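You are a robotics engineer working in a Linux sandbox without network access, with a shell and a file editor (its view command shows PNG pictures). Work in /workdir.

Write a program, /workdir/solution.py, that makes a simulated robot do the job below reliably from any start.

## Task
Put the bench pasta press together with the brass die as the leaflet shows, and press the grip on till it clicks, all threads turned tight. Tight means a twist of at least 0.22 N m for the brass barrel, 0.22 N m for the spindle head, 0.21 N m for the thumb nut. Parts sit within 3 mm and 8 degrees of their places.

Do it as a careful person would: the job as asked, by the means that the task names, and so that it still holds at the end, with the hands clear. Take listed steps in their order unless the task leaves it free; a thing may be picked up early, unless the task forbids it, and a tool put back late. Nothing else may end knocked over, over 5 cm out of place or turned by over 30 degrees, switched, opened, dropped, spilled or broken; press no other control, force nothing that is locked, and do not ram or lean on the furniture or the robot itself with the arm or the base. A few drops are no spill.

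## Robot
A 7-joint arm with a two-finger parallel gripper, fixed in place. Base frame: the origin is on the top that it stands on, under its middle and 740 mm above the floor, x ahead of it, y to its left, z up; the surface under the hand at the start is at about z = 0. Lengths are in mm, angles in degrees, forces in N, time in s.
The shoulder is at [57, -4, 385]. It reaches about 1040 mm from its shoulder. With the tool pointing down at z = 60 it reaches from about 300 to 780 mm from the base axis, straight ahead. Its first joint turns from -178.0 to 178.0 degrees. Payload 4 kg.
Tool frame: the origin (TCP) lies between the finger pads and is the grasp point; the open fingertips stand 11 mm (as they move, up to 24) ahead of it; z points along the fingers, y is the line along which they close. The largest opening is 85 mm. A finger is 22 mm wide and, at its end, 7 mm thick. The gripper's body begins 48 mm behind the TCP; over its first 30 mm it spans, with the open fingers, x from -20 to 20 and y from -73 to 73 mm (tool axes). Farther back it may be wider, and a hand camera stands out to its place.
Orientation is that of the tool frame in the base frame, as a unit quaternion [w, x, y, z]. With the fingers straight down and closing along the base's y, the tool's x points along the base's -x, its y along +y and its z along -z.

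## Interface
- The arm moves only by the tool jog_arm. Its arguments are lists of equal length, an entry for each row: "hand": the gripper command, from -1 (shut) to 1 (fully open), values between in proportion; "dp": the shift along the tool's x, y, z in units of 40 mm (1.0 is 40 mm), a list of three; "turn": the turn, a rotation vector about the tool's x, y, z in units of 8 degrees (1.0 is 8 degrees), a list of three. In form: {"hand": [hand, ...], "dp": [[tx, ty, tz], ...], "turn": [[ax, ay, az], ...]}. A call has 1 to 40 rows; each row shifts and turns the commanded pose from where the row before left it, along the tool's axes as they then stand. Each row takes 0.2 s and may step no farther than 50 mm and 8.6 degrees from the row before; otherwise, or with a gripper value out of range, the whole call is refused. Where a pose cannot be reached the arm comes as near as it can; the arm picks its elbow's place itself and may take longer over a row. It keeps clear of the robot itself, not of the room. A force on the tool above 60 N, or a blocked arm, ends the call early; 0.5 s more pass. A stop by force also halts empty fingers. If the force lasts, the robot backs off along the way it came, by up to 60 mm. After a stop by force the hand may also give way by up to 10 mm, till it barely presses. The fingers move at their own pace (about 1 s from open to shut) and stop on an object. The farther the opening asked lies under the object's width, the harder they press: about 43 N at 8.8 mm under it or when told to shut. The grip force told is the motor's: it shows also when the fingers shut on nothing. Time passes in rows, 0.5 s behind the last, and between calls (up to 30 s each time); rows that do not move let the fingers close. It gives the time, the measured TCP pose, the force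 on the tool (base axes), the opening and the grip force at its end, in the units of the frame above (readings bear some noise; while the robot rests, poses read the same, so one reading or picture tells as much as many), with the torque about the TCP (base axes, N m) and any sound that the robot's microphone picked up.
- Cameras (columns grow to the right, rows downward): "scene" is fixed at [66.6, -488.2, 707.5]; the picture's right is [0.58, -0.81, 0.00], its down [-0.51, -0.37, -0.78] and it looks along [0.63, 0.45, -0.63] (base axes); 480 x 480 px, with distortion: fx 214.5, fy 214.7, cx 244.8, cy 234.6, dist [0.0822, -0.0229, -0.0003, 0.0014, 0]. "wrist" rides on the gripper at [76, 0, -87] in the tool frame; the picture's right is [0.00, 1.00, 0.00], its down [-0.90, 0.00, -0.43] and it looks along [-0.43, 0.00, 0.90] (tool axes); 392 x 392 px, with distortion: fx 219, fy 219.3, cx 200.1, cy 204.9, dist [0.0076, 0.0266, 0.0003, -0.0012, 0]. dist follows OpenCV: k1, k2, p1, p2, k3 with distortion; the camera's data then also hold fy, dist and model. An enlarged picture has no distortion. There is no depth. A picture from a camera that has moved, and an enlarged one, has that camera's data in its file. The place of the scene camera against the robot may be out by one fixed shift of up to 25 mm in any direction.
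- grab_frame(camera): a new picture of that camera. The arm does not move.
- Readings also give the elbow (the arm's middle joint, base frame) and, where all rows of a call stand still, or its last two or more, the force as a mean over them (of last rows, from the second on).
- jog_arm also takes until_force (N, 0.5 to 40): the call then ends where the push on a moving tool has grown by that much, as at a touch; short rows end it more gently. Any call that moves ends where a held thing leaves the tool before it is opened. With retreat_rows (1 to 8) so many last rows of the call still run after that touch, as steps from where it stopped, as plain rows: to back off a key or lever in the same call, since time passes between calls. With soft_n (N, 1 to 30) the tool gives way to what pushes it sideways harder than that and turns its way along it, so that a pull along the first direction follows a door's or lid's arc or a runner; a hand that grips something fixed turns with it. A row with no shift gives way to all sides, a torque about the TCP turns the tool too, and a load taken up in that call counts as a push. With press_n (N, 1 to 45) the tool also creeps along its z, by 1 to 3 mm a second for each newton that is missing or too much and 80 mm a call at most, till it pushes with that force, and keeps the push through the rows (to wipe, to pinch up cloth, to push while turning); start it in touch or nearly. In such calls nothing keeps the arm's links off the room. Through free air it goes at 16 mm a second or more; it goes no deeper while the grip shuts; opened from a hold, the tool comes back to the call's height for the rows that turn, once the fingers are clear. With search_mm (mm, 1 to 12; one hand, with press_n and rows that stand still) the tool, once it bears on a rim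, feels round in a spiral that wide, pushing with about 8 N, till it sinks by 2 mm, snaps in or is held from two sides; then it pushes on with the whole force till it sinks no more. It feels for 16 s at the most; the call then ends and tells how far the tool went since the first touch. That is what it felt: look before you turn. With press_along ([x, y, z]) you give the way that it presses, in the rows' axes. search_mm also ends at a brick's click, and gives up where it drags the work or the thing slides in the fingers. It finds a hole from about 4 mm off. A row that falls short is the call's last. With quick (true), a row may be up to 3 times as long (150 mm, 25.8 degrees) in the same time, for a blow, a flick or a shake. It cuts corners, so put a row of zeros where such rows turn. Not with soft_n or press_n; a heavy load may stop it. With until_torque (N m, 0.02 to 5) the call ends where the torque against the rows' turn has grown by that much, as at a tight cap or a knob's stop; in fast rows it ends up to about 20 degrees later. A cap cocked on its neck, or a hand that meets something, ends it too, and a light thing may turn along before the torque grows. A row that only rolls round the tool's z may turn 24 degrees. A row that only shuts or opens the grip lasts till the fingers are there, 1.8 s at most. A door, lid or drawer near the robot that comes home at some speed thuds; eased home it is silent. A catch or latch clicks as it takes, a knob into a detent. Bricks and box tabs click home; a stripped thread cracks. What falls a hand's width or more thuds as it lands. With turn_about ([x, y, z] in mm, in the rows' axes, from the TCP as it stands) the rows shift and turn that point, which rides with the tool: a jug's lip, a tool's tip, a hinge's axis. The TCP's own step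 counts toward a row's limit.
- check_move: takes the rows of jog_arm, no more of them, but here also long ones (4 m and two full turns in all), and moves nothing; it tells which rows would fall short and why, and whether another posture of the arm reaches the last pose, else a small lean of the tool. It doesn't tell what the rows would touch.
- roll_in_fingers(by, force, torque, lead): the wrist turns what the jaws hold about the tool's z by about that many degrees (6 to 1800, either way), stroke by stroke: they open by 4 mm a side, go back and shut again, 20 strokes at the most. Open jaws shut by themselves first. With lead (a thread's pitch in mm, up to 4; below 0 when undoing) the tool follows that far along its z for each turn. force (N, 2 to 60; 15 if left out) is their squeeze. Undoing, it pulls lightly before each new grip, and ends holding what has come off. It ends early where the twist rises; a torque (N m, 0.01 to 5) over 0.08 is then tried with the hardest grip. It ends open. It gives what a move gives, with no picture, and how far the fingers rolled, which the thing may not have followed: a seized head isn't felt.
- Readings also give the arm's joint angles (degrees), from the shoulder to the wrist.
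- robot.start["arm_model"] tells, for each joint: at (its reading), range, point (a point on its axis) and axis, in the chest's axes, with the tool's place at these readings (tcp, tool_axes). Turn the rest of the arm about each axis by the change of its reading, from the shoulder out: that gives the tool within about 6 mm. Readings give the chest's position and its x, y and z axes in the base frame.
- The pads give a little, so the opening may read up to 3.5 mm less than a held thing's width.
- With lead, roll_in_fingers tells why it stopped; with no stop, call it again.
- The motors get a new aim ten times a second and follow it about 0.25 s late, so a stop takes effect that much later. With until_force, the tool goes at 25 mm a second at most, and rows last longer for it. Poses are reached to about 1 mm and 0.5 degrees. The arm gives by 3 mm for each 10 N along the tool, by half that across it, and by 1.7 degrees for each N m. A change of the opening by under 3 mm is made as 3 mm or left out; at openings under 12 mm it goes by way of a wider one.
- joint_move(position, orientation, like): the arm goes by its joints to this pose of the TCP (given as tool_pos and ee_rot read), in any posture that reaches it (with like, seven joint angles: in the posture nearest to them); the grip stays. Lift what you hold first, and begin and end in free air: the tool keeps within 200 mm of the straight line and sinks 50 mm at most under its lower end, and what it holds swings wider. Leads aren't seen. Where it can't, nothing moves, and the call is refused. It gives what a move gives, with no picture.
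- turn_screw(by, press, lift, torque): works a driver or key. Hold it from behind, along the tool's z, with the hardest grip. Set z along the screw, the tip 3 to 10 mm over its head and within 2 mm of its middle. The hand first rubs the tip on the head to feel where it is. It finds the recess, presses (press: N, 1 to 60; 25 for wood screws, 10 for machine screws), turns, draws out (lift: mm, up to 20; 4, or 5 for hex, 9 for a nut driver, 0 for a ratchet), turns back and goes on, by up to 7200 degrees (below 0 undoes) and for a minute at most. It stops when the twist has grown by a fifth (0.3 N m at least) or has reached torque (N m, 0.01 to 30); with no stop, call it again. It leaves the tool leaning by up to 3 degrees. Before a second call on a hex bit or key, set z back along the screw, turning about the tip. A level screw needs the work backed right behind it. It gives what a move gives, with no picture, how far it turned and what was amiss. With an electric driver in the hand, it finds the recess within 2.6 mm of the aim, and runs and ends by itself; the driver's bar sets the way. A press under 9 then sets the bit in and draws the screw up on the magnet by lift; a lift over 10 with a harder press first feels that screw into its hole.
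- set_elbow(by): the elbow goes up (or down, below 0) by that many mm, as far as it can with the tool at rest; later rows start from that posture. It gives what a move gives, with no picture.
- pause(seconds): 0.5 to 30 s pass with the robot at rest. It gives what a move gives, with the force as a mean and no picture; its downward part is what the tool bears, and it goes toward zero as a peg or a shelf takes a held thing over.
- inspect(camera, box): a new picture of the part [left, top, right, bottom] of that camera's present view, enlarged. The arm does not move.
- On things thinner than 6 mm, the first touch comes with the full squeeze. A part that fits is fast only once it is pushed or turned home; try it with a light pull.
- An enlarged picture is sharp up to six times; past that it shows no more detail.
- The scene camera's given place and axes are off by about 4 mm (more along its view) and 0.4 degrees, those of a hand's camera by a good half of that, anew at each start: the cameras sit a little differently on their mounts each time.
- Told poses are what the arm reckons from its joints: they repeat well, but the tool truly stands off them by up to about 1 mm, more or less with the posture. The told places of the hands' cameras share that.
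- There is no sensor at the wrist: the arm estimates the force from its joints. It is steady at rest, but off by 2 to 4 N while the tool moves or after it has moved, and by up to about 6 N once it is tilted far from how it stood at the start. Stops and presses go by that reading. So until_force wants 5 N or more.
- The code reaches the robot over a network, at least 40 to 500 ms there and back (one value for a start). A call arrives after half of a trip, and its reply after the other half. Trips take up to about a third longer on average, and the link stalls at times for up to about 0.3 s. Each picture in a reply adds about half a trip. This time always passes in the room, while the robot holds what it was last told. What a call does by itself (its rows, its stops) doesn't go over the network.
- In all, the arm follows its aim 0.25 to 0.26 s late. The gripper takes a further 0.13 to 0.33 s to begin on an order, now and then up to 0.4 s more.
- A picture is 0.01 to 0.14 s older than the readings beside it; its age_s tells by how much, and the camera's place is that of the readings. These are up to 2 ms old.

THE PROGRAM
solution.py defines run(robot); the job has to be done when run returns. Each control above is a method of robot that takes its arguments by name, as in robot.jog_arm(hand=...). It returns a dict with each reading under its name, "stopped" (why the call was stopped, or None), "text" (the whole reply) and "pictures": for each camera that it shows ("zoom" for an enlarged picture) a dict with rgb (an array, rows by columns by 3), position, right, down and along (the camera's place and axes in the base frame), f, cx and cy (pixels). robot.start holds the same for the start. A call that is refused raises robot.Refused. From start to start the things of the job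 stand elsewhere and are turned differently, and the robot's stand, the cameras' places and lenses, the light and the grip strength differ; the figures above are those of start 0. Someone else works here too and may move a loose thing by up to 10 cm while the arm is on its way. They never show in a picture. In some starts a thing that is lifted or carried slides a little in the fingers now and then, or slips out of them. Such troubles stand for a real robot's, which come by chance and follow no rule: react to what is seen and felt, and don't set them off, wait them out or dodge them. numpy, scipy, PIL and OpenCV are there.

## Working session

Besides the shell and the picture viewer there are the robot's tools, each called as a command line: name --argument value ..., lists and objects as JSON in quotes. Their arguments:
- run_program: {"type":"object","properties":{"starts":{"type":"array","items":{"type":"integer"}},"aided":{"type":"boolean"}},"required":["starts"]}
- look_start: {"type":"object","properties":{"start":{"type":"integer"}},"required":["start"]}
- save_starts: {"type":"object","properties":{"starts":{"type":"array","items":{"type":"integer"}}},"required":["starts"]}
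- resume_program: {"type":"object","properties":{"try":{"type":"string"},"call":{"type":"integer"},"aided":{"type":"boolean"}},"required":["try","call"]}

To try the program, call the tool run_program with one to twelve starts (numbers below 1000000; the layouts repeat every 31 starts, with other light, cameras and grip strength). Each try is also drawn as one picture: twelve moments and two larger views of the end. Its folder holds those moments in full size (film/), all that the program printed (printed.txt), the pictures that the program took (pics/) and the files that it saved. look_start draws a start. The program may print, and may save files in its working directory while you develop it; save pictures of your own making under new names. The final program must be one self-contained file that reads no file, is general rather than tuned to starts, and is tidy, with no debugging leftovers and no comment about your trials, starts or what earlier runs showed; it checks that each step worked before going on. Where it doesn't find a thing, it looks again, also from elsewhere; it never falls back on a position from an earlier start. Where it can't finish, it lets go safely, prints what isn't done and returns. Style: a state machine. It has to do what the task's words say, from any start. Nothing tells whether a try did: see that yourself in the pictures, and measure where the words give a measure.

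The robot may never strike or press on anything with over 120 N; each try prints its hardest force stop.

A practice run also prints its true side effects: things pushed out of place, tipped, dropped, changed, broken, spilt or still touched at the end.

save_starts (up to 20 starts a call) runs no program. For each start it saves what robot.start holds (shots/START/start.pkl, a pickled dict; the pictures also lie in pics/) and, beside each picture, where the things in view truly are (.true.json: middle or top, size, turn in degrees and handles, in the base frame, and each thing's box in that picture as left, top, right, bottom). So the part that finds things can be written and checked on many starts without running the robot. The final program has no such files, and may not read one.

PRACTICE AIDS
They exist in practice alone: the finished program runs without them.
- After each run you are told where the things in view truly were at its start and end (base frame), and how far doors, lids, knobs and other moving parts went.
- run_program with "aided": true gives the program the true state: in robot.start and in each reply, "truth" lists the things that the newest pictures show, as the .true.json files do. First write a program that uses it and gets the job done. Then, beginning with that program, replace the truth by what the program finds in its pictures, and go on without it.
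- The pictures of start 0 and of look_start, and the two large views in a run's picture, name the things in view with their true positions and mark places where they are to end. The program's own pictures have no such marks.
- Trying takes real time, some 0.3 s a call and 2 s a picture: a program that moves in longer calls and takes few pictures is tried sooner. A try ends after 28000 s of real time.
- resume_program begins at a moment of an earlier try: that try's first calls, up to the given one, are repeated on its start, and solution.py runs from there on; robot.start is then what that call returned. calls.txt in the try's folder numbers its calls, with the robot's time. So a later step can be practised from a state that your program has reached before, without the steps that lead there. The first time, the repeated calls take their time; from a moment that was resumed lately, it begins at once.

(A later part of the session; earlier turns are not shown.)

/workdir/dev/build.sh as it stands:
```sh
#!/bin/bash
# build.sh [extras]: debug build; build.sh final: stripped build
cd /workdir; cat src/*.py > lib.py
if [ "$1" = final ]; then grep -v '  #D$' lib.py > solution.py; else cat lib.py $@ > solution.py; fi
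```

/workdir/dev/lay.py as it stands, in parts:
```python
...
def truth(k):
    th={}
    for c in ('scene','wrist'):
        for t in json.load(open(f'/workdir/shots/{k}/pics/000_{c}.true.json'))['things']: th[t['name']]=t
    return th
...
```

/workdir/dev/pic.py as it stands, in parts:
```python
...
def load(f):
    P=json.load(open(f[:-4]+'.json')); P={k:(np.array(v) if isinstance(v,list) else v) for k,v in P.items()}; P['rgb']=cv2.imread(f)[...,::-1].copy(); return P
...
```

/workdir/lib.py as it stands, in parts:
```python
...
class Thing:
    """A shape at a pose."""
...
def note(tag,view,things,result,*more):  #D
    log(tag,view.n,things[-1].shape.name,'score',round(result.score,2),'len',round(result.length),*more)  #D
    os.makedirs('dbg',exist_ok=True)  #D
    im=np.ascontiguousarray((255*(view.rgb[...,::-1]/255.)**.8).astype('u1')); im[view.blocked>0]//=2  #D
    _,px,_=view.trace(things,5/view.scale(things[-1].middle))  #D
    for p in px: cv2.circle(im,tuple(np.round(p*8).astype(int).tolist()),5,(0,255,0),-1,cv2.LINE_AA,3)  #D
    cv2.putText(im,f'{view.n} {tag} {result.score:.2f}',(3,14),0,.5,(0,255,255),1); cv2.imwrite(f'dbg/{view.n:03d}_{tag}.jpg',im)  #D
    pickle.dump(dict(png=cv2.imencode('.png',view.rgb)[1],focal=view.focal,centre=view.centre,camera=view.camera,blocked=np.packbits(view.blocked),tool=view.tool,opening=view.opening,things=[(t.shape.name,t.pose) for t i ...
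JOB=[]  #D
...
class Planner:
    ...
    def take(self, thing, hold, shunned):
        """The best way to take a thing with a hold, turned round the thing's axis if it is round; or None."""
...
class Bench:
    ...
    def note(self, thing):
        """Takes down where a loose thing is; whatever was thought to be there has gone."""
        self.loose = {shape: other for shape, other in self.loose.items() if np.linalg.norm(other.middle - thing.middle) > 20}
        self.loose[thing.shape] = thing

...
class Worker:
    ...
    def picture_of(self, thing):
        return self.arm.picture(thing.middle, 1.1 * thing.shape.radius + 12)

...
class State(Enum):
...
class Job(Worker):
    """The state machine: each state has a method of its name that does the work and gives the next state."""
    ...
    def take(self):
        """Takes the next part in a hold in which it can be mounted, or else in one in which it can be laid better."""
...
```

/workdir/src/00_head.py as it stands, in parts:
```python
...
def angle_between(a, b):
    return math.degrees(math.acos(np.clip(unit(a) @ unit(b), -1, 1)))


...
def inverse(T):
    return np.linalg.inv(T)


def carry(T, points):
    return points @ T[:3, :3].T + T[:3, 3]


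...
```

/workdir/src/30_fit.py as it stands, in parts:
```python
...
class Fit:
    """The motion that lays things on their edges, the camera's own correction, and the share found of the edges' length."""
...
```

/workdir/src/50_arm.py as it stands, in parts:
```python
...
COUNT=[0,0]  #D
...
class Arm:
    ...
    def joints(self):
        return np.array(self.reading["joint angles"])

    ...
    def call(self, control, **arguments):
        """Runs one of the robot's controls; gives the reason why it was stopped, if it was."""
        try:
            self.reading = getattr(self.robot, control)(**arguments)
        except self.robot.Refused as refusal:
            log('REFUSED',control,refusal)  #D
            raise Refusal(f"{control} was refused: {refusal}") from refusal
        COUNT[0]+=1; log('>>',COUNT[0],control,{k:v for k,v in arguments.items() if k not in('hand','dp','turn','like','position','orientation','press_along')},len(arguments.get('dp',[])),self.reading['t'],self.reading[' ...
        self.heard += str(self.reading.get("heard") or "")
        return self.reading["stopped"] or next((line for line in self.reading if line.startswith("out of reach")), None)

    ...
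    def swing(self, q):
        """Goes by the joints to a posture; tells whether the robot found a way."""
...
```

```bash
cd /workdir; d=runs/028_start1/dbg; cat > dev/dm.py <<'E'
import sys,glob,cv2,numpy as np
# dm.py RUN COLS SIZE n1 n2 ... -> tmp/m.png
run=glob.glob(f'/workdir/runs/{sys.argv[1]}*')+glob.glob(f'/workdir/data/r{sys.argv[1]}*'); cols,size=int(sys.argv[2]),int(sys.argv[3]); ims=[]
for n in sys.argv[4:]:
    r=run[0]
    if ':' in n: a,n=n.split(':'); r=glob.glob(f'/workdir/runs/{a}*')[0]
    k,_,tag=n.partition('_')
    f=sorted(glob.glob(f'{r}/dbg/{int(k):03d}_{tag}*.jpg')) or glob.glob(f'{r}/pics/{int(k):03d}_*.png')
    ims.append(cv2.resize(cv2.imread(f[0]),(size,size),interpolation=cv2.INTER_AREA))
while len(ims)%cols: ims.append(ims[0]*0)
cv2.imwrite('/workdir/tmp/m.png',np.vstack([np.hstack(ims[i:i+cols]) for i in range(0,len(ims),cols)]))
E
python dev/dm.py 028 4 330 74_h 81_h 84_h 97_h 99_h 101_h 140_h 176_h 213_h 218_h 220_h 223_h; ls runs/028_start1/pics | head -4
```

```text
000_scene.json
000_scene.png
000_wrist.json
000_wrist.png
```

View /workdir/tmp/m.png

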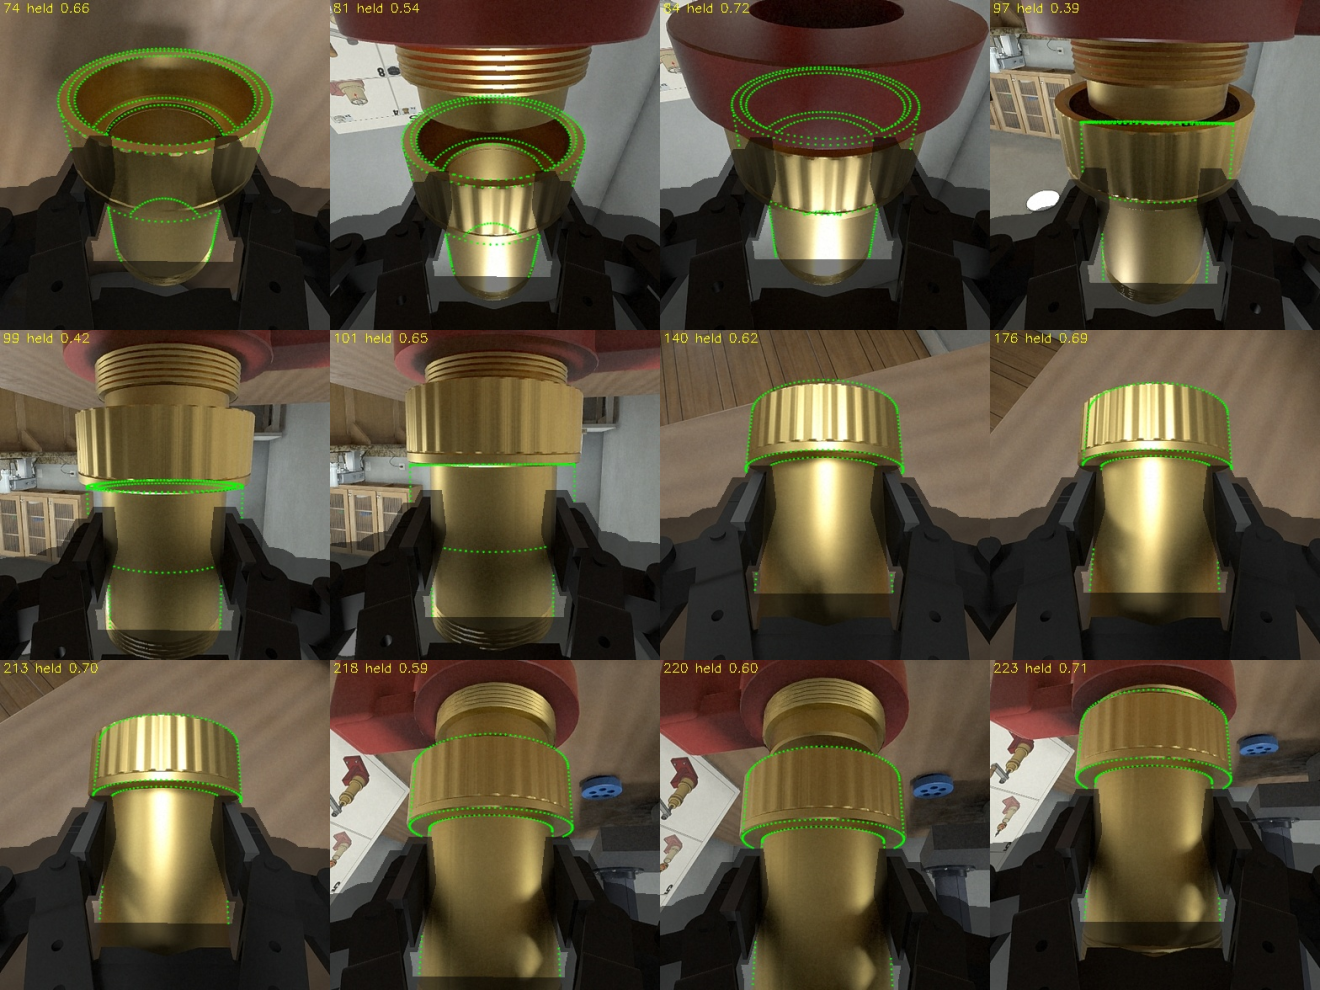

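```bash
cd /workdir; d=runs/028_start1; grep '^>>' $d/log.txt | awk '($2>=135 && $2<=142)||($2>=171&&$2<=177)||($2>=208&&$2<=224)' | cut -c4-150; echo; grep '^>>' $d/log.txt | awk '($2>=337 && $2<=361)' | cut -c4-250 | sed "s/'lead': 2, 'torque': 0.42//; s/'by': //; s/'force': 25//"; grep -n 'heard' $d/log.txt | cut -c1-40,150-300
```

```text
135 jog_arm {} 1 264.3 [513.9, 47.3, 66.2] [1.1, -0.5, 0.8] -0.07 77.3 [28, 70, 2, 73, 31, 76, -152] {}
136 jog_arm {'until_force': 10} 8 266.4 [505.6, 19.4, 39.9] [2.8, 0.7, -1.0] -0.11 77.3 [26, 72, 3, 77, 32, 70, -154] {}
137 jog_arm {} 3 268.2 [506.1, 19.8, 41.2] [4.0, 0.9, 0.8] 0.0 53.3 [26, 71, 3, 77, 32, 70, -154] {}
138 jog_arm {} 1 269.7 [506.8, 20.1, 50.9] [1.2, -0.8, -7.1] -0.07 53.3 [26, 70, 3, 77, 32, 71, -153] {}
139 jog_arm {} 5 272.0 [506.0, 20.3, 110.8] [1.1, 0.8, -5.8] -0.08 53.3 [26, 63, 2, 80, 32, 75, -151] {}
141 joint_move {} 0 273.8 [505.7, 20.8, 221.0] [1.2, -0.7, -6.5] -0.29 53.3 [26, 52, 4, 80, 31, 84, -145] {}
142 joint_move {} 0 276.5 [451.7, 99.2, 195.1] [0.6, -0.2, -0.1] 0.07 43.2 [24, 48, 1, 83, 12, 79, -106] {'stopped': 'the held thing left the tool;
171 jog_arm {} 1 330.9 [414.4, 77.0, 67.9] [2.0, -0.9, -0.9] 0.0 77.3 [36, 75, 37, 74, -22, 88, -150] {}
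172 jog_arm {'until_force': 10} 8 333.1 [389.5, 64.3, 42.3] [1.6, 1.1, 0.3] 0.19 77.3 [37, 76, 37, 79, -23, 82, -149] {}
173 jog_arm {} 3 335.0 [389.4, 64.3, 42.3] [1.3, 1.2, -0.3] 0.16 54.5 [37, 76, 37, 79, -23, 82, -149] {}
174 jog_arm {} 1 335.9 [389.3, 63.9, 52.4] [0.3, 1.0, -6.0] -0.03 54.5 [37, 75, 37, 80, -23, 82, -149] {}
175 jog_arm {} 5 337.5 [389.0, 63.6, 112.3] [0.1, 0.2, -6.3] -0.07 54.5 [38, 68, 39, 83, -20, 86, -148] {}
177 joint_move {} 0 340.9 [387.3, 89.8, 126.2] [-0.3, 0.2, -0.6] 0.16 43.2 [53, 59, 40, 96, -13, 67, -136] {'stopped': 'the held thing left the too
208 jog_arm {} 1 401.7 [405.9, 118.2, 68.1] [1.7, -0.7, -0.2] 0.13 77.3 [41, 70, 20, 76, -3, 80, -156] {}
209 jog_arm {'until_force': 10} 8 403.9 [387.7, 96.4, 42.1] [1.2, 1.0, 0.8] -0.02 76.8 [40, 71, 19, 81, -2, 74, -156] {}
210 jog_arm {} 3 405.9 [387.2, 96.8, 42.1] [0.0, 2.4, -0.3] -0.14 53.3 [40, 71, 19, 81, -2, 74, -156] {}
211 jog_arm {} 1 406.8 [387.0, 96.9, 52.3] [-0.3, 0.7, -6.1] 0.08 53.3 [40, 70, 20, 82, -2, 74, -156] {}
212 jog_arm {} 5 408.4 [387.1, 96.2, 112.0] [0.2, -0.7, -5.7] -0.09 53.3 [41, 63, 21, 85, -1, 78, -154] {}
214 joint_move {} 0 410.1 [386.9, 96.3, 222.5] [1.0, -0.1, -6.2] -0.13 53.3 [43, 52, 24, 85, 2, 89, -152] {}
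215 joint_move {} 0 414.1 [383.1, 196.0, 194.8] [0.9, 0.2, -7.2] 0.11 53.3 [32, 54, 11, 77, -12, 91, -91] {}
216 joint_move {} 0 417.9 [401.2, 297.5, 223.5] [-1.6, -1.8, -6.4] -0.32 53.3 [22, 56, -1, 70, -26, 93, -29] {}
217 joint_move {} 0 418.9 [401.6, 297.5, 173.1] [-1.4, -0.5, -6.4] -0.13 53.3 [22, 60, -1, 70, -26, 88, -27] {}
219 jog_arm {} 1 420.2 [401.1, 296.8, 178.0] [0.1, -0.7, -9.0] -0.18 53.3 [22, 62, -1, 68, -26, 91, -28] {}
221 jog_arm {'until_force': 10} 2 421.7 [402.7, 296.8, 170.2] [-1.2, -1.4, -8.0] -0.21 53.3 [22, 62, -1, 68, -26, 91, -28] {}
222 jog_arm {'until_force': 8} 10 424.6 [404.0, 296.4, 151.7] [-0.6, -1.5, -5.5] -0.28 53.3 [22, 65, -1, 67, -26, 90, -27] {'stopped': 'stopped in 
224 jog_arm {} 3 426.7 [403.0, 296.8, 151.6] [-1.4, -1.4, -2.0] -0.31 77.3 [22, 64, -1, 68, -26, 89, -27] {}

337 jog_arm {'until_force': 12} 20 683.7 [389.2, 299.4, 227.4] [0.1, 1.2, -2.6] 0.04 55.2 [41, 30, -2, 102, 2, 48, 31] {}
338 roll_in_fingers {-51.52244070142797, } 0 699.0 [389.5, 299.7, 227.8] [0.6, 0.5, 1.8] -0.05 60.5 [26, 33, -24, 101, 17, 49, 67] {'fingers rolled': '-51.0', 'strokes': '2'}
339 roll_in_fingers {170.0, , } 0 708.8 [390.0, 300.0, 226.8] [1.1, 0.5, -2.5] -0.01 60.5 [53, 31, 16, 102, -10, 48, -78] {'fingers rolled': '170.0', 'strokes': '2'}
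340 jog_arm {} 9 711.7 [390.2, 300.2, 226.8] [0.2, 1.2, -1.5] -0.06 60.5 [2, 55, -74, 100, 56, 71, 34] {}
341 jog_arm {} 1 712.5 [390.0, 299.3, 226.5] [0.3, 0.3, -1.1] -0.09 60.5 [2, 55, -74, 101, 56, 71, 34] {}
342 roll_in_fingers {170.0, , } 0 722.2 [389.9, 300.0, 225.8] [0.0, 1.1, -1.0] -0.08 59.3 [37, 31, -8, 102, 6, 48, -91] {'fingers rolled': '170.0', 'strokes': '2'}
343 jog_arm {} 9 725.2 [390.5, 300.3, 226.3] [-0.3, 0.7, 0.5] -0.05 59.3 [2, 56, -75, 100, 57, 72, 34] {}
344 jog_arm {} 1 726.0 [390.1, 299.4, 225.9] [0.7, -0.3, -1.0] -0.02 59.3 [2, 56, -75, 100, 57, 72, 34] {}
345 roll_in_fingers {170.0, , } 0 735.7 [389.3, 300.2, 224.8] [0.1, -0.3, -1.2] 0.02 60.5 [37, 31, -8, 102, 5, 47, -91] {'fingers rolled': '170.0', 'strokes': '2'}
346 jog_arm {} 9 738.9 [389.8, 300.5, 225.3] [-0.2, -0.3, -0.3] -0.07 60.5 [1, 57, -77, 100, 58, 74, 33] {}
347 jog_arm {} 1 739.6 [389.5, 299.4, 225.2] [0.1, -0.3, -1.5] -0.18 60.5 [1, 57, -77, 100, 58, 73, 33] {}
348 roll_in_fingers {170.0, , } 0 749.4 [389.9, 300.1, 224.2] [-0.2, -0.1, -1.1] -0.02 60.5 [36, 31, -9, 102, 6, 48, -92] {'fingers rolled': '170.0', 'strokes': '2'}
349 jog_arm {} 9 752.2 [390.0, 299.8, 223.8] [0.5, 1.2, 0.0] 0.18 60.5 [1, 59, -79, 100, 60, 75, 31] {}
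350 jog_arm {} 1 753.0 [389.6, 300.0, 223.8] [0.5, 0.9, 0.4] 0.23 60.5 [1, 59, -79, 100, 60, 75, 31] {}
351 roll_in_fingers {170.0, , } 0 762.7 [390.2, 299.7, 222.9] [-0.5, 1.1, -2.1] 0.15 58.3 [35, 31, -10, 102, 7, 47, -93] {'fingers rolled': '170.0', 'strokes': '2'}
352 jog_arm {} 9 765.8 [390.0, 300.2, 223.4] [0.0, 0.9, -1.0] -0.21 58.3 [1, 62, -83, 100, 63, 79, 29] {}
353 jog_arm {} 1 766.5 [389.9, 300.2, 223.4] [-0.1, 0.9, -0.9] -0.22 58.3 [1, 62, -83, 100, 63, 79, 29] {}
354 roll_in_fingers {170.0, , } 0 776.2 [390.3, 299.6, 222.4] [-0.1, -0.2, -1.7] -0.08 60.5 [34, 32, -12, 102, 9, 48, -95] {'fingers rolled': '170.0', 'strokes': '2'}
355 jog_arm {} 9 779.4 [390.5, 300.1, 222.0] [0.8, 2.5, -0.4] -0.04 60.5 [3, 52, -70, 101, 54, 68, 36] {}
356 jog_arm {} 1 780.2 [390.1, 300.4, 222.2] [0.3, 2.5, -0.4] -0.03 60.5 [3, 52, -70, 101, 54, 68, 36] {}
357 roll_in_fingers {170.0, , } 0 798.5 [389.9, 300.2, 221.5] [-0.4, 2.5, -1.4] -0.01 60.5 [11, 41, -50, 101, 38, 56, -16] {'stopped': 'the twist at the wrist rose to the torque asked for', 'fingers rolled
358 jog_arm {} 4 800.0 [389.4, 300.3, 222.3] [-0.4, 1.5, 0.6] 0.03 60.5 [2, 55, -73, 101, 56, 70, 34] {}
359 jog_arm {} 1 800.8 [389.1, 299.1, 222.0] [-1.7, 1.5, -1.7] -0.04 60.5 [2, 54, -73, 101, 56, 70, 34] {}
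360 roll_in_fingers {170.0, , } 0 813.9 [390.3, 299.9, 222.0] [-0.3, 0.5, -0.8] 0.02 59.5 [3, 53, -71, 101, 54, 68, 29] {'stopped': 'the twist at the wrist rose to the torque asked for', 'fingers rolled': 
361 jog_arm {} 5 815.6 [390.1, 299.5, 319.3] [-1.2, 1.2, -1.1] -0.09 59.5 [0, 46, -78, 92, 46, 80, 35] {}
170:>> 142 joint_move {} 0 276.5 [451.7,tool; the commanded pose is now the measured one', 'heard': 'thud'}
633:>> 533 jog_arm {'press_n': 20} 6 122
```

```bash
cd /workdir; python dev/dm.py 028 4 330 128_r 134_c 170_c 207_c 374_r 376_r 379_c 385_h 425_r 427_r 333_s 367_s
```

```text
(no output)
```

View /workdir/tmp/m.png

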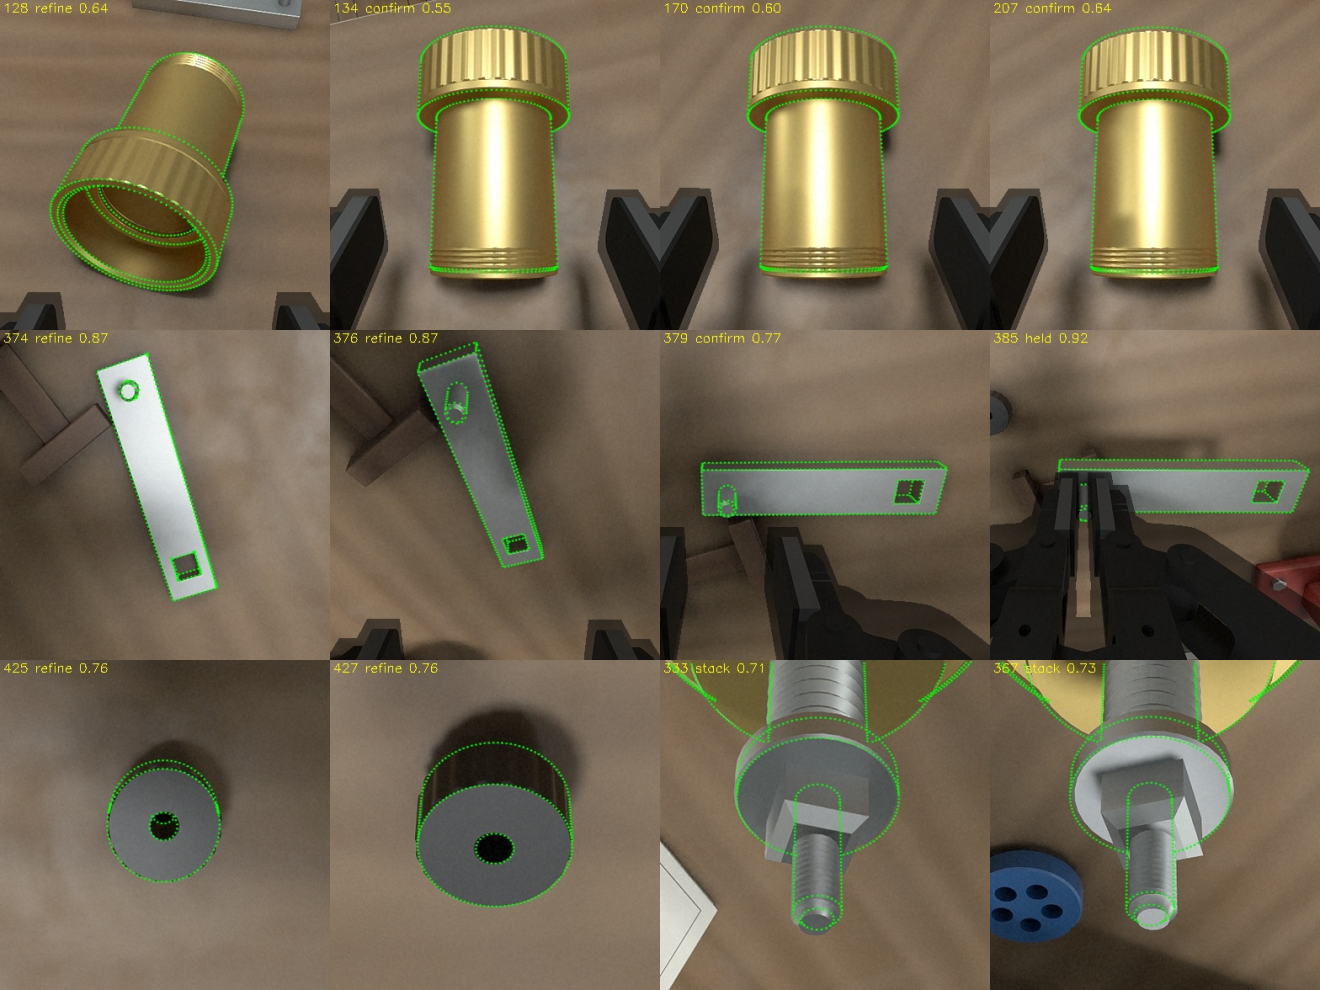

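```bash
cd /workdir; python - <<'E'
import cv2,numpy as np,json
a=cv2.imread('start0/pics/000_scene.png'); b=cv2.imread('start0/pics/000_wrist.png')
cv2.imwrite('tmp/m.png',np.hstack([cv2.resize(a,(640,640)),cv2.resize(b,(640,640))]))
print(json.load(open('shots/1/pics/000_wrist.true.json')).keys()); print(json.load(open('shots/1/pics/000_scene.true.json'))['things'][2])
E
grep '^>>' runs/028_start1/log.txt | awk '$2>=530 && $2<=544' | cut -c4-260
```

```text
dict_keys(['time_s', 'things'])
{'name': 'crank arm', 'centre': [541.0, 183.0, 14.0], 'size': [116.0, 24.0, 28.0], 'yaw': -12.0, 'tilt': 0, 'foot_top_z': [0.0, 28.0], 'box': [214, 248, 242, 256]}
530 jog_arm {} 2 1215.3 [450.5, 236.6, 340.0] [0.8, 0.4, -0.8] 0.1 0.0 [32, 23, 1, 89, 0, 67, 119] {}
531 jog_arm {'until_force': 6} 10 1217.6 [451.1, 237.1, 331.2] [-0.3, 1.2, 1.7] 0.01 0.0 [32, 24, 1, 90, 0, 66, 119] {'stopped': 'stopped in row 8: the force on the tool changed by as much as was asked; the commanded pose now lies on the ro'}
532 jog_arm {'press_n': 12} 6 1219.3 [451.5, 237.2, 330.8] [-1.7, 0.4, 11.7] 0.02 0.0 [31, 24, 0, 91, 0, 65, 119] {}
533 jog_arm {'press_n': 20} 6 1221.1 [451.2, 237.1, 329.7] [-3.7, -1.5, 19.8] 0.08 0.0 [31, 24, 0, 91, 0, 65, 119] {'heard': 'snap'}
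534 jog_arm {} 6 1222.9 [450.8, 236.5, 359.3] [-0.5, 1.0, -2.3] -0.17 0.0 [31, 23, 0, 87, 0, 71, 119] {}
535 jog_arm {} 3 1224.8 [451.0, 236.8, 358.2] [-2.3, 1.0, -1.9] -0.1 43.2 [31, 23, 0, 86, 0, 71, 118] {}
536 joint_move {} 0 1226.0 [450.6, 236.2, 407.6] [0.8, 1.5, -1.0] -0.17 43.2 [31, 21, -1, 80, 0, 80, 118] {}
537 joint_move {} 0 1228.8 [389.2, 300.0, 326.4] [-1.5, 1.5, -0.1] 0.07 43.2 [42, 23, 0, 93, 0, 64, 78] {}
539 jog_arm {'until_force': 12} 9 1231.4 [389.8, 300.2, 287.2] [0.8, 1.7, -1.2] 0.02 43.2 [42, 26, 0, 97, 0, 58, 78] {}
540 roll_in_fingers {'by': 170.0, 'force': 25, 'lead': 1, 'torque': 0.33} 0 1243.9 [390.2, 300.1, 287.4] [0.9, 0.1, -0.2] 0.12 41.3 [42, 25, 1, 97, 0, 58, 72] {'stopped': 'the twist at the wrist rose to the torque asked for', 'fingers rolled': '2.0', 'strok
541 jog_arm {} 1 1244.7 [390.0, 300.2, 287.5] [0.8, 1.0, -0.1] 0.09 41.3 [41, 26, -1, 97, 0, 58, 77] {}
542 jog_arm {} 1 1245.4 [390.0, 300.2, 287.3] [0.6, 1.1, -0.1] 0.08 41.3 [41, 26, -1, 97, 0, 58, 77] {}
543 roll_in_fingers {'by': 170.0, 'force': 25, 'lead': 1, 'torque': 0.33} 0 1258.0 [390.2, 299.9, 287.3] [-0.6, 1.2, -1.6] 0.05 41.3 [42, 25, 0, 97, 0, 58, 68] {'stopped': 'the twist at the wrist rose to the torque asked for', 'fingers rolled': '1.0', 'stro
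544 jog_arm {} 2 1259.0 [390.3, 300.4, 327.9] [0.4, 1.1, -1.3] 0.06 41.3 [42, 23, 0, 93, 0, 64, 68] {}
```

View /workdir/tmp/m.png

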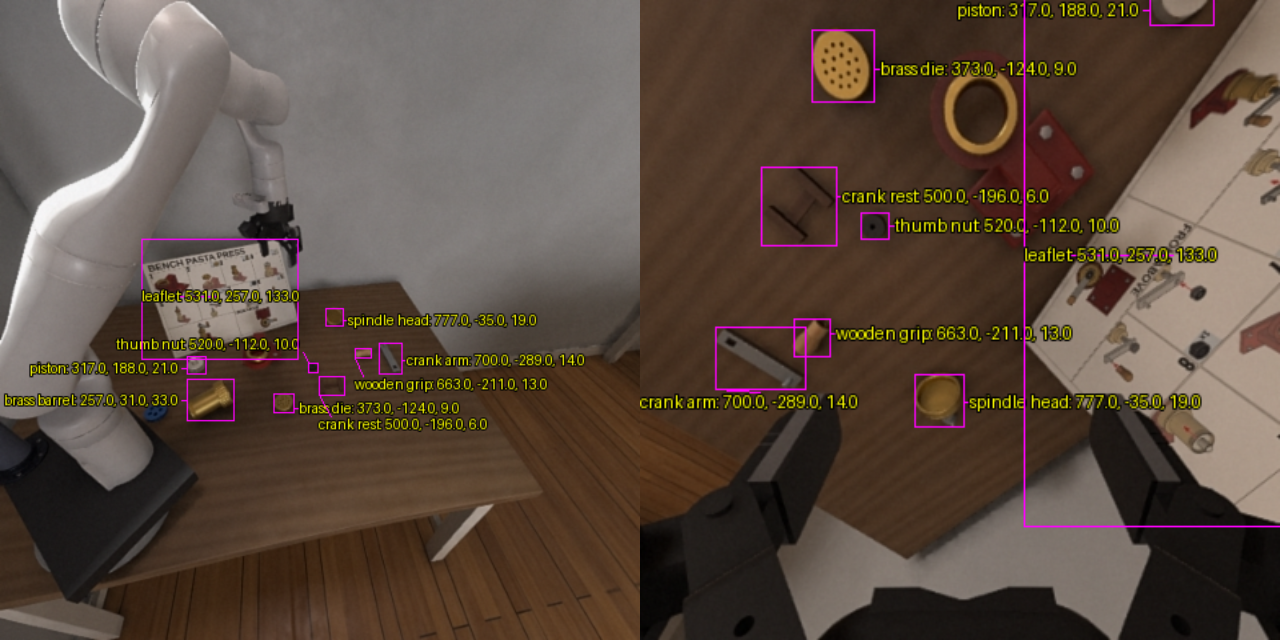

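```bash
cd /workdir; sed -i "s/log('REFUSED',control,refusal)  #D/COUNT[0]+=1; log('REFUSED',COUNT[0],control,refusal,np.round(self.joints).astype(int).tolist(),np.round(arguments.get('like',[])).astype(int).tolist(),np.round(arguments.get('position',[])),self.reading['tool_pos'])  #D/" src/50_arm.py
cat > dev/t_restore.py <<'E'
import glob
def restore(robot,run,n):
    SH={s.name:s for s in globals().values() if isinstance(s,Shape)}
    d=(glob.glob(f'/workdir/data/r{run}/dbg')+glob.glob(f'/workdir/runs/{run}_*/dbg'))[0]
    first=pickle.load(open(d+'/000_ck_FIND_STAND.pkl','rb')); c=pickle.load(open(glob.glob(f'{d}/{n:03d}_ck_*.pkl')[0],'rb'))
    robot.start=first['start']; j=Job(robot); a=j.arm; b=j.bench; COUNT[0]=n; JOB[:]=[j]
    a.call('pause',seconds=.5)
    for k in ('fixtures','mounted','loose'): setattr(b,k,{SH[s]:Thing(SH[s],p) for s,p in c[k].items()})
    b.upset={SH[s] for s in c['upset']}; j.secured={SH[s] for s in c['secured']}
    j.held=c['held'] and Thing(SH[c['held'][0]],c['held'][1])
    for k,v in c['job'].items(): setattr(j,k,v)
    for k,v in c['arm'].items(): setattr(a,k,v)
    return j,State[c['state']]
E
cat > dev/t_creep.py <<'E'
def run(robot):
    j,st=restore(robot,'028',128); a=j.arm; b=j.bench
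    def show(tag,pic=True):
        v=j.picture_of(j.in_hand); t=v.truth.get('brass barrel')
        if t is None: print(tag,'no truth'); return
        c=carry(inverse(a.tool),np.array(t['centre'])); p=j.in_hand
        note('true',v,[p],Fit(None,None),t)
        print(tag,round(a.reading['t']),'centre in tool',c,'believed',j.held.middle,'tilt',t['tilt'],round(angle_between(p.axis,Z)),'open',a.opening,a.reading['grip_force'],flush=True)
    j.take(); show('lifted')
    for i in range(3): a.call('pause',seconds=8); show('paused')
    for i in range(6):
        q=a.joints.copy(); q[0]+=-12 if i%2==0 else 12; q[6]+=35 if i%2==0 else -35
        try: a.swing(q)
        except Setback as e: print(e); break
        show('moved')
E
dev/build.sh dev/t_restore.py dev/t_creep.py; sed -n 129,133p runs/028_start1/calls.txt
```

```text
129 244.2 s jog_arm
130 245.6 s joint_move
131 253.7 s joint_move
132 261.8 s joint_move
133 263.1 s joint_move
```

resume_program --try "028_start1" --call 131 --aided true

```text
start 1: the program crashed; ended at 267 s after 6 calls; force stops 0; side effects: none; picture: runs/029_start1/film.png
truly, at the start (base frame, mm): brass die middle [282.0, 270.0, 9.0], turned -134.0 degrees; piston middle [148.0, 403.0, 21.0], turned -80.0 degrees; crank arm middle [541.0, 183.0, 14.0], turned -12.0 degrees; brass barrel middle [354.0, 92.0, 33.0], turned -157.0 degrees; spindle head middle [495.0, 321.0, 19.0], turned 27.0 degrees; thumb nut middle [641.0, 144.0, 10.0], turned -93.0 degrees; wooden grip middle [750.0, 199.0, 13.0], turned 145.0 degrees; leaflet middle [370.0, 574.0, 133.0], turned -4.0 degrees; blue die middle [120.0, 210.0, 9.0], turned 0.0 degrees
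truly, at the end (base frame, mm): brass die middle [389.0, 300.0, 103.0], turned -101.0 degrees; piston middle [148.0, 403.0, 21.0], turned -80.0 degrees; crank arm middle [541.0, 183.0, 14.0], turned -12.0 degrees; brass barrel middle [509.0, 15.0, 33.0], turned -16.0 degrees; spindle head middle [495.0, 321.0, 19.0], turned 27.0 degrees; thumb nut middle [641.0, 144.0, 10.0], turned -93.0 degrees; wooden grip middle [750.0, 199.0, 13.0], turned 145.0 degrees; crank rest middle [608.0, 217.0, 6.0], turned 8.0 degrees; blue die middle [120.0, 210.0, 9.0], turned 0.0 degrees
Traceback (most recent call last):
  File "solution.py", line 2057, in run
    j.take(); show('lifted')
    ~~~~~~^^
  File "solution.py", line 1837, in take
    grasp = self.confirm_place(part) @ reach.tool
            ~~~~~~~~~~~~~~~~~~^^^^^^
  File "solution.py", line 1862, in confirm_place
    raise Setback(f"the {part.shape.name} has been moved")
<run_path>.Setback: the brass barrel has been moved
```

```bash
cd /workdir; sed -i "s/COUNT\[0\]+=1; log('REFUSED'/log('REFUSED'/" src/50_arm.py; grep -v '^>>' runs/029_start1/log.txt | cut -c1-200; sed -i "s/    j.take(); show('lifted')/    j.locate(); j.take(); show('lifted')/" dev/t_creep.py; dev/build.sh dev/t_restore.py dev/t_creep.py
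```

```text
plan MOUNT 1.1 w 54.8 open 76.8 lean 47 pitch 50 [ 9.1 -0.  49.6] 0.9
confirm 134 brass barrel score 0.6 len 674 [ 0.4 -6.7  0. ] [ 1.7 -3.8  1.4] 0.58
```

resume_program --try "028_start1" --call 128 --aided true

```text
start 1: the program ran to its end; ended at 300 s after 30 calls; force stops 0; side effects: none; picture: runs/030_start1/film.png
truly, at the start (base frame, mm): brass die middle [282.0, 270.0, 9.0], turned -134.0 degrees; piston middle [148.0, 403.0, 21.0], turned -80.0 degrees; crank arm middle [541.0, 183.0, 14.0], turned -12.0 degrees; brass barrel middle [354.0, 92.0, 33.0], turned -157.0 degrees; spindle head middle [495.0, 321.0, 19.0], turned 27.0 degrees; thumb nut middle [641.0, 144.0, 10.0], turned -93.0 degrees; wooden grip middle [750.0, 199.0, 13.0], turned 145.0 degrees; leaflet middle [370.0, 574.0, 133.0], turned -4.0 degrees; blue die middle [120.0, 210.0, 9.0], turned 0.0 degrees
truly, at the end (base frame, mm): brass die middle [389.0, 300.0, 103.0], turned -101.0 degrees; piston middle [148.0, 403.0, 21.0], turned -80.0 degrees; crank arm middle [541.0, 183.0, 14.0], turned -12.0 degrees; brass barrel middle [546.0, 45.0, 33.0], turned 80.0 degrees; spindle head middle [495.0, 321.0, 19.0], turned 27.0 degrees; thumb nut middle [641.0, 144.0, 10.0], turned -93.0 degrees; wooden grip middle [750.0, 199.0, 13.0], turned 145.0 degrees; crank rest middle [608.0, 217.0, 6.0], turned 8.0 degrees; blue die middle [120.0, 210.0, 9.0], turned 0.0 degrees
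lifted 268 centre in tool [7.1 0.3 7.6] believed [6.8 0.3 6.6] tilt 97 97 open 53.3 34.3
paused 277 centre in tool [6.7 0.2 7.1] believed [6.8 0.3 6.6] tilt 97 97 open 53.3 34.7
paused 286 centre in tool [6.7 0.2 7.1] believed [6.8 0.3 6.6] tilt 97 97 open 53.3 34.4
paused 294 centre in tool [6.7 0.2 7.1] believed [6.8 0.3 6.6] tilt 97 97 open 53.3 34.2
moved 297 centre in tool [ 6.4 -0.4  7.8] believed [6.8 0.3 6.6] tilt 91 91 open 53.3 35.0
the arm was stopped on its way: the held thing left the tool; the commanded pose is now the measured one
```

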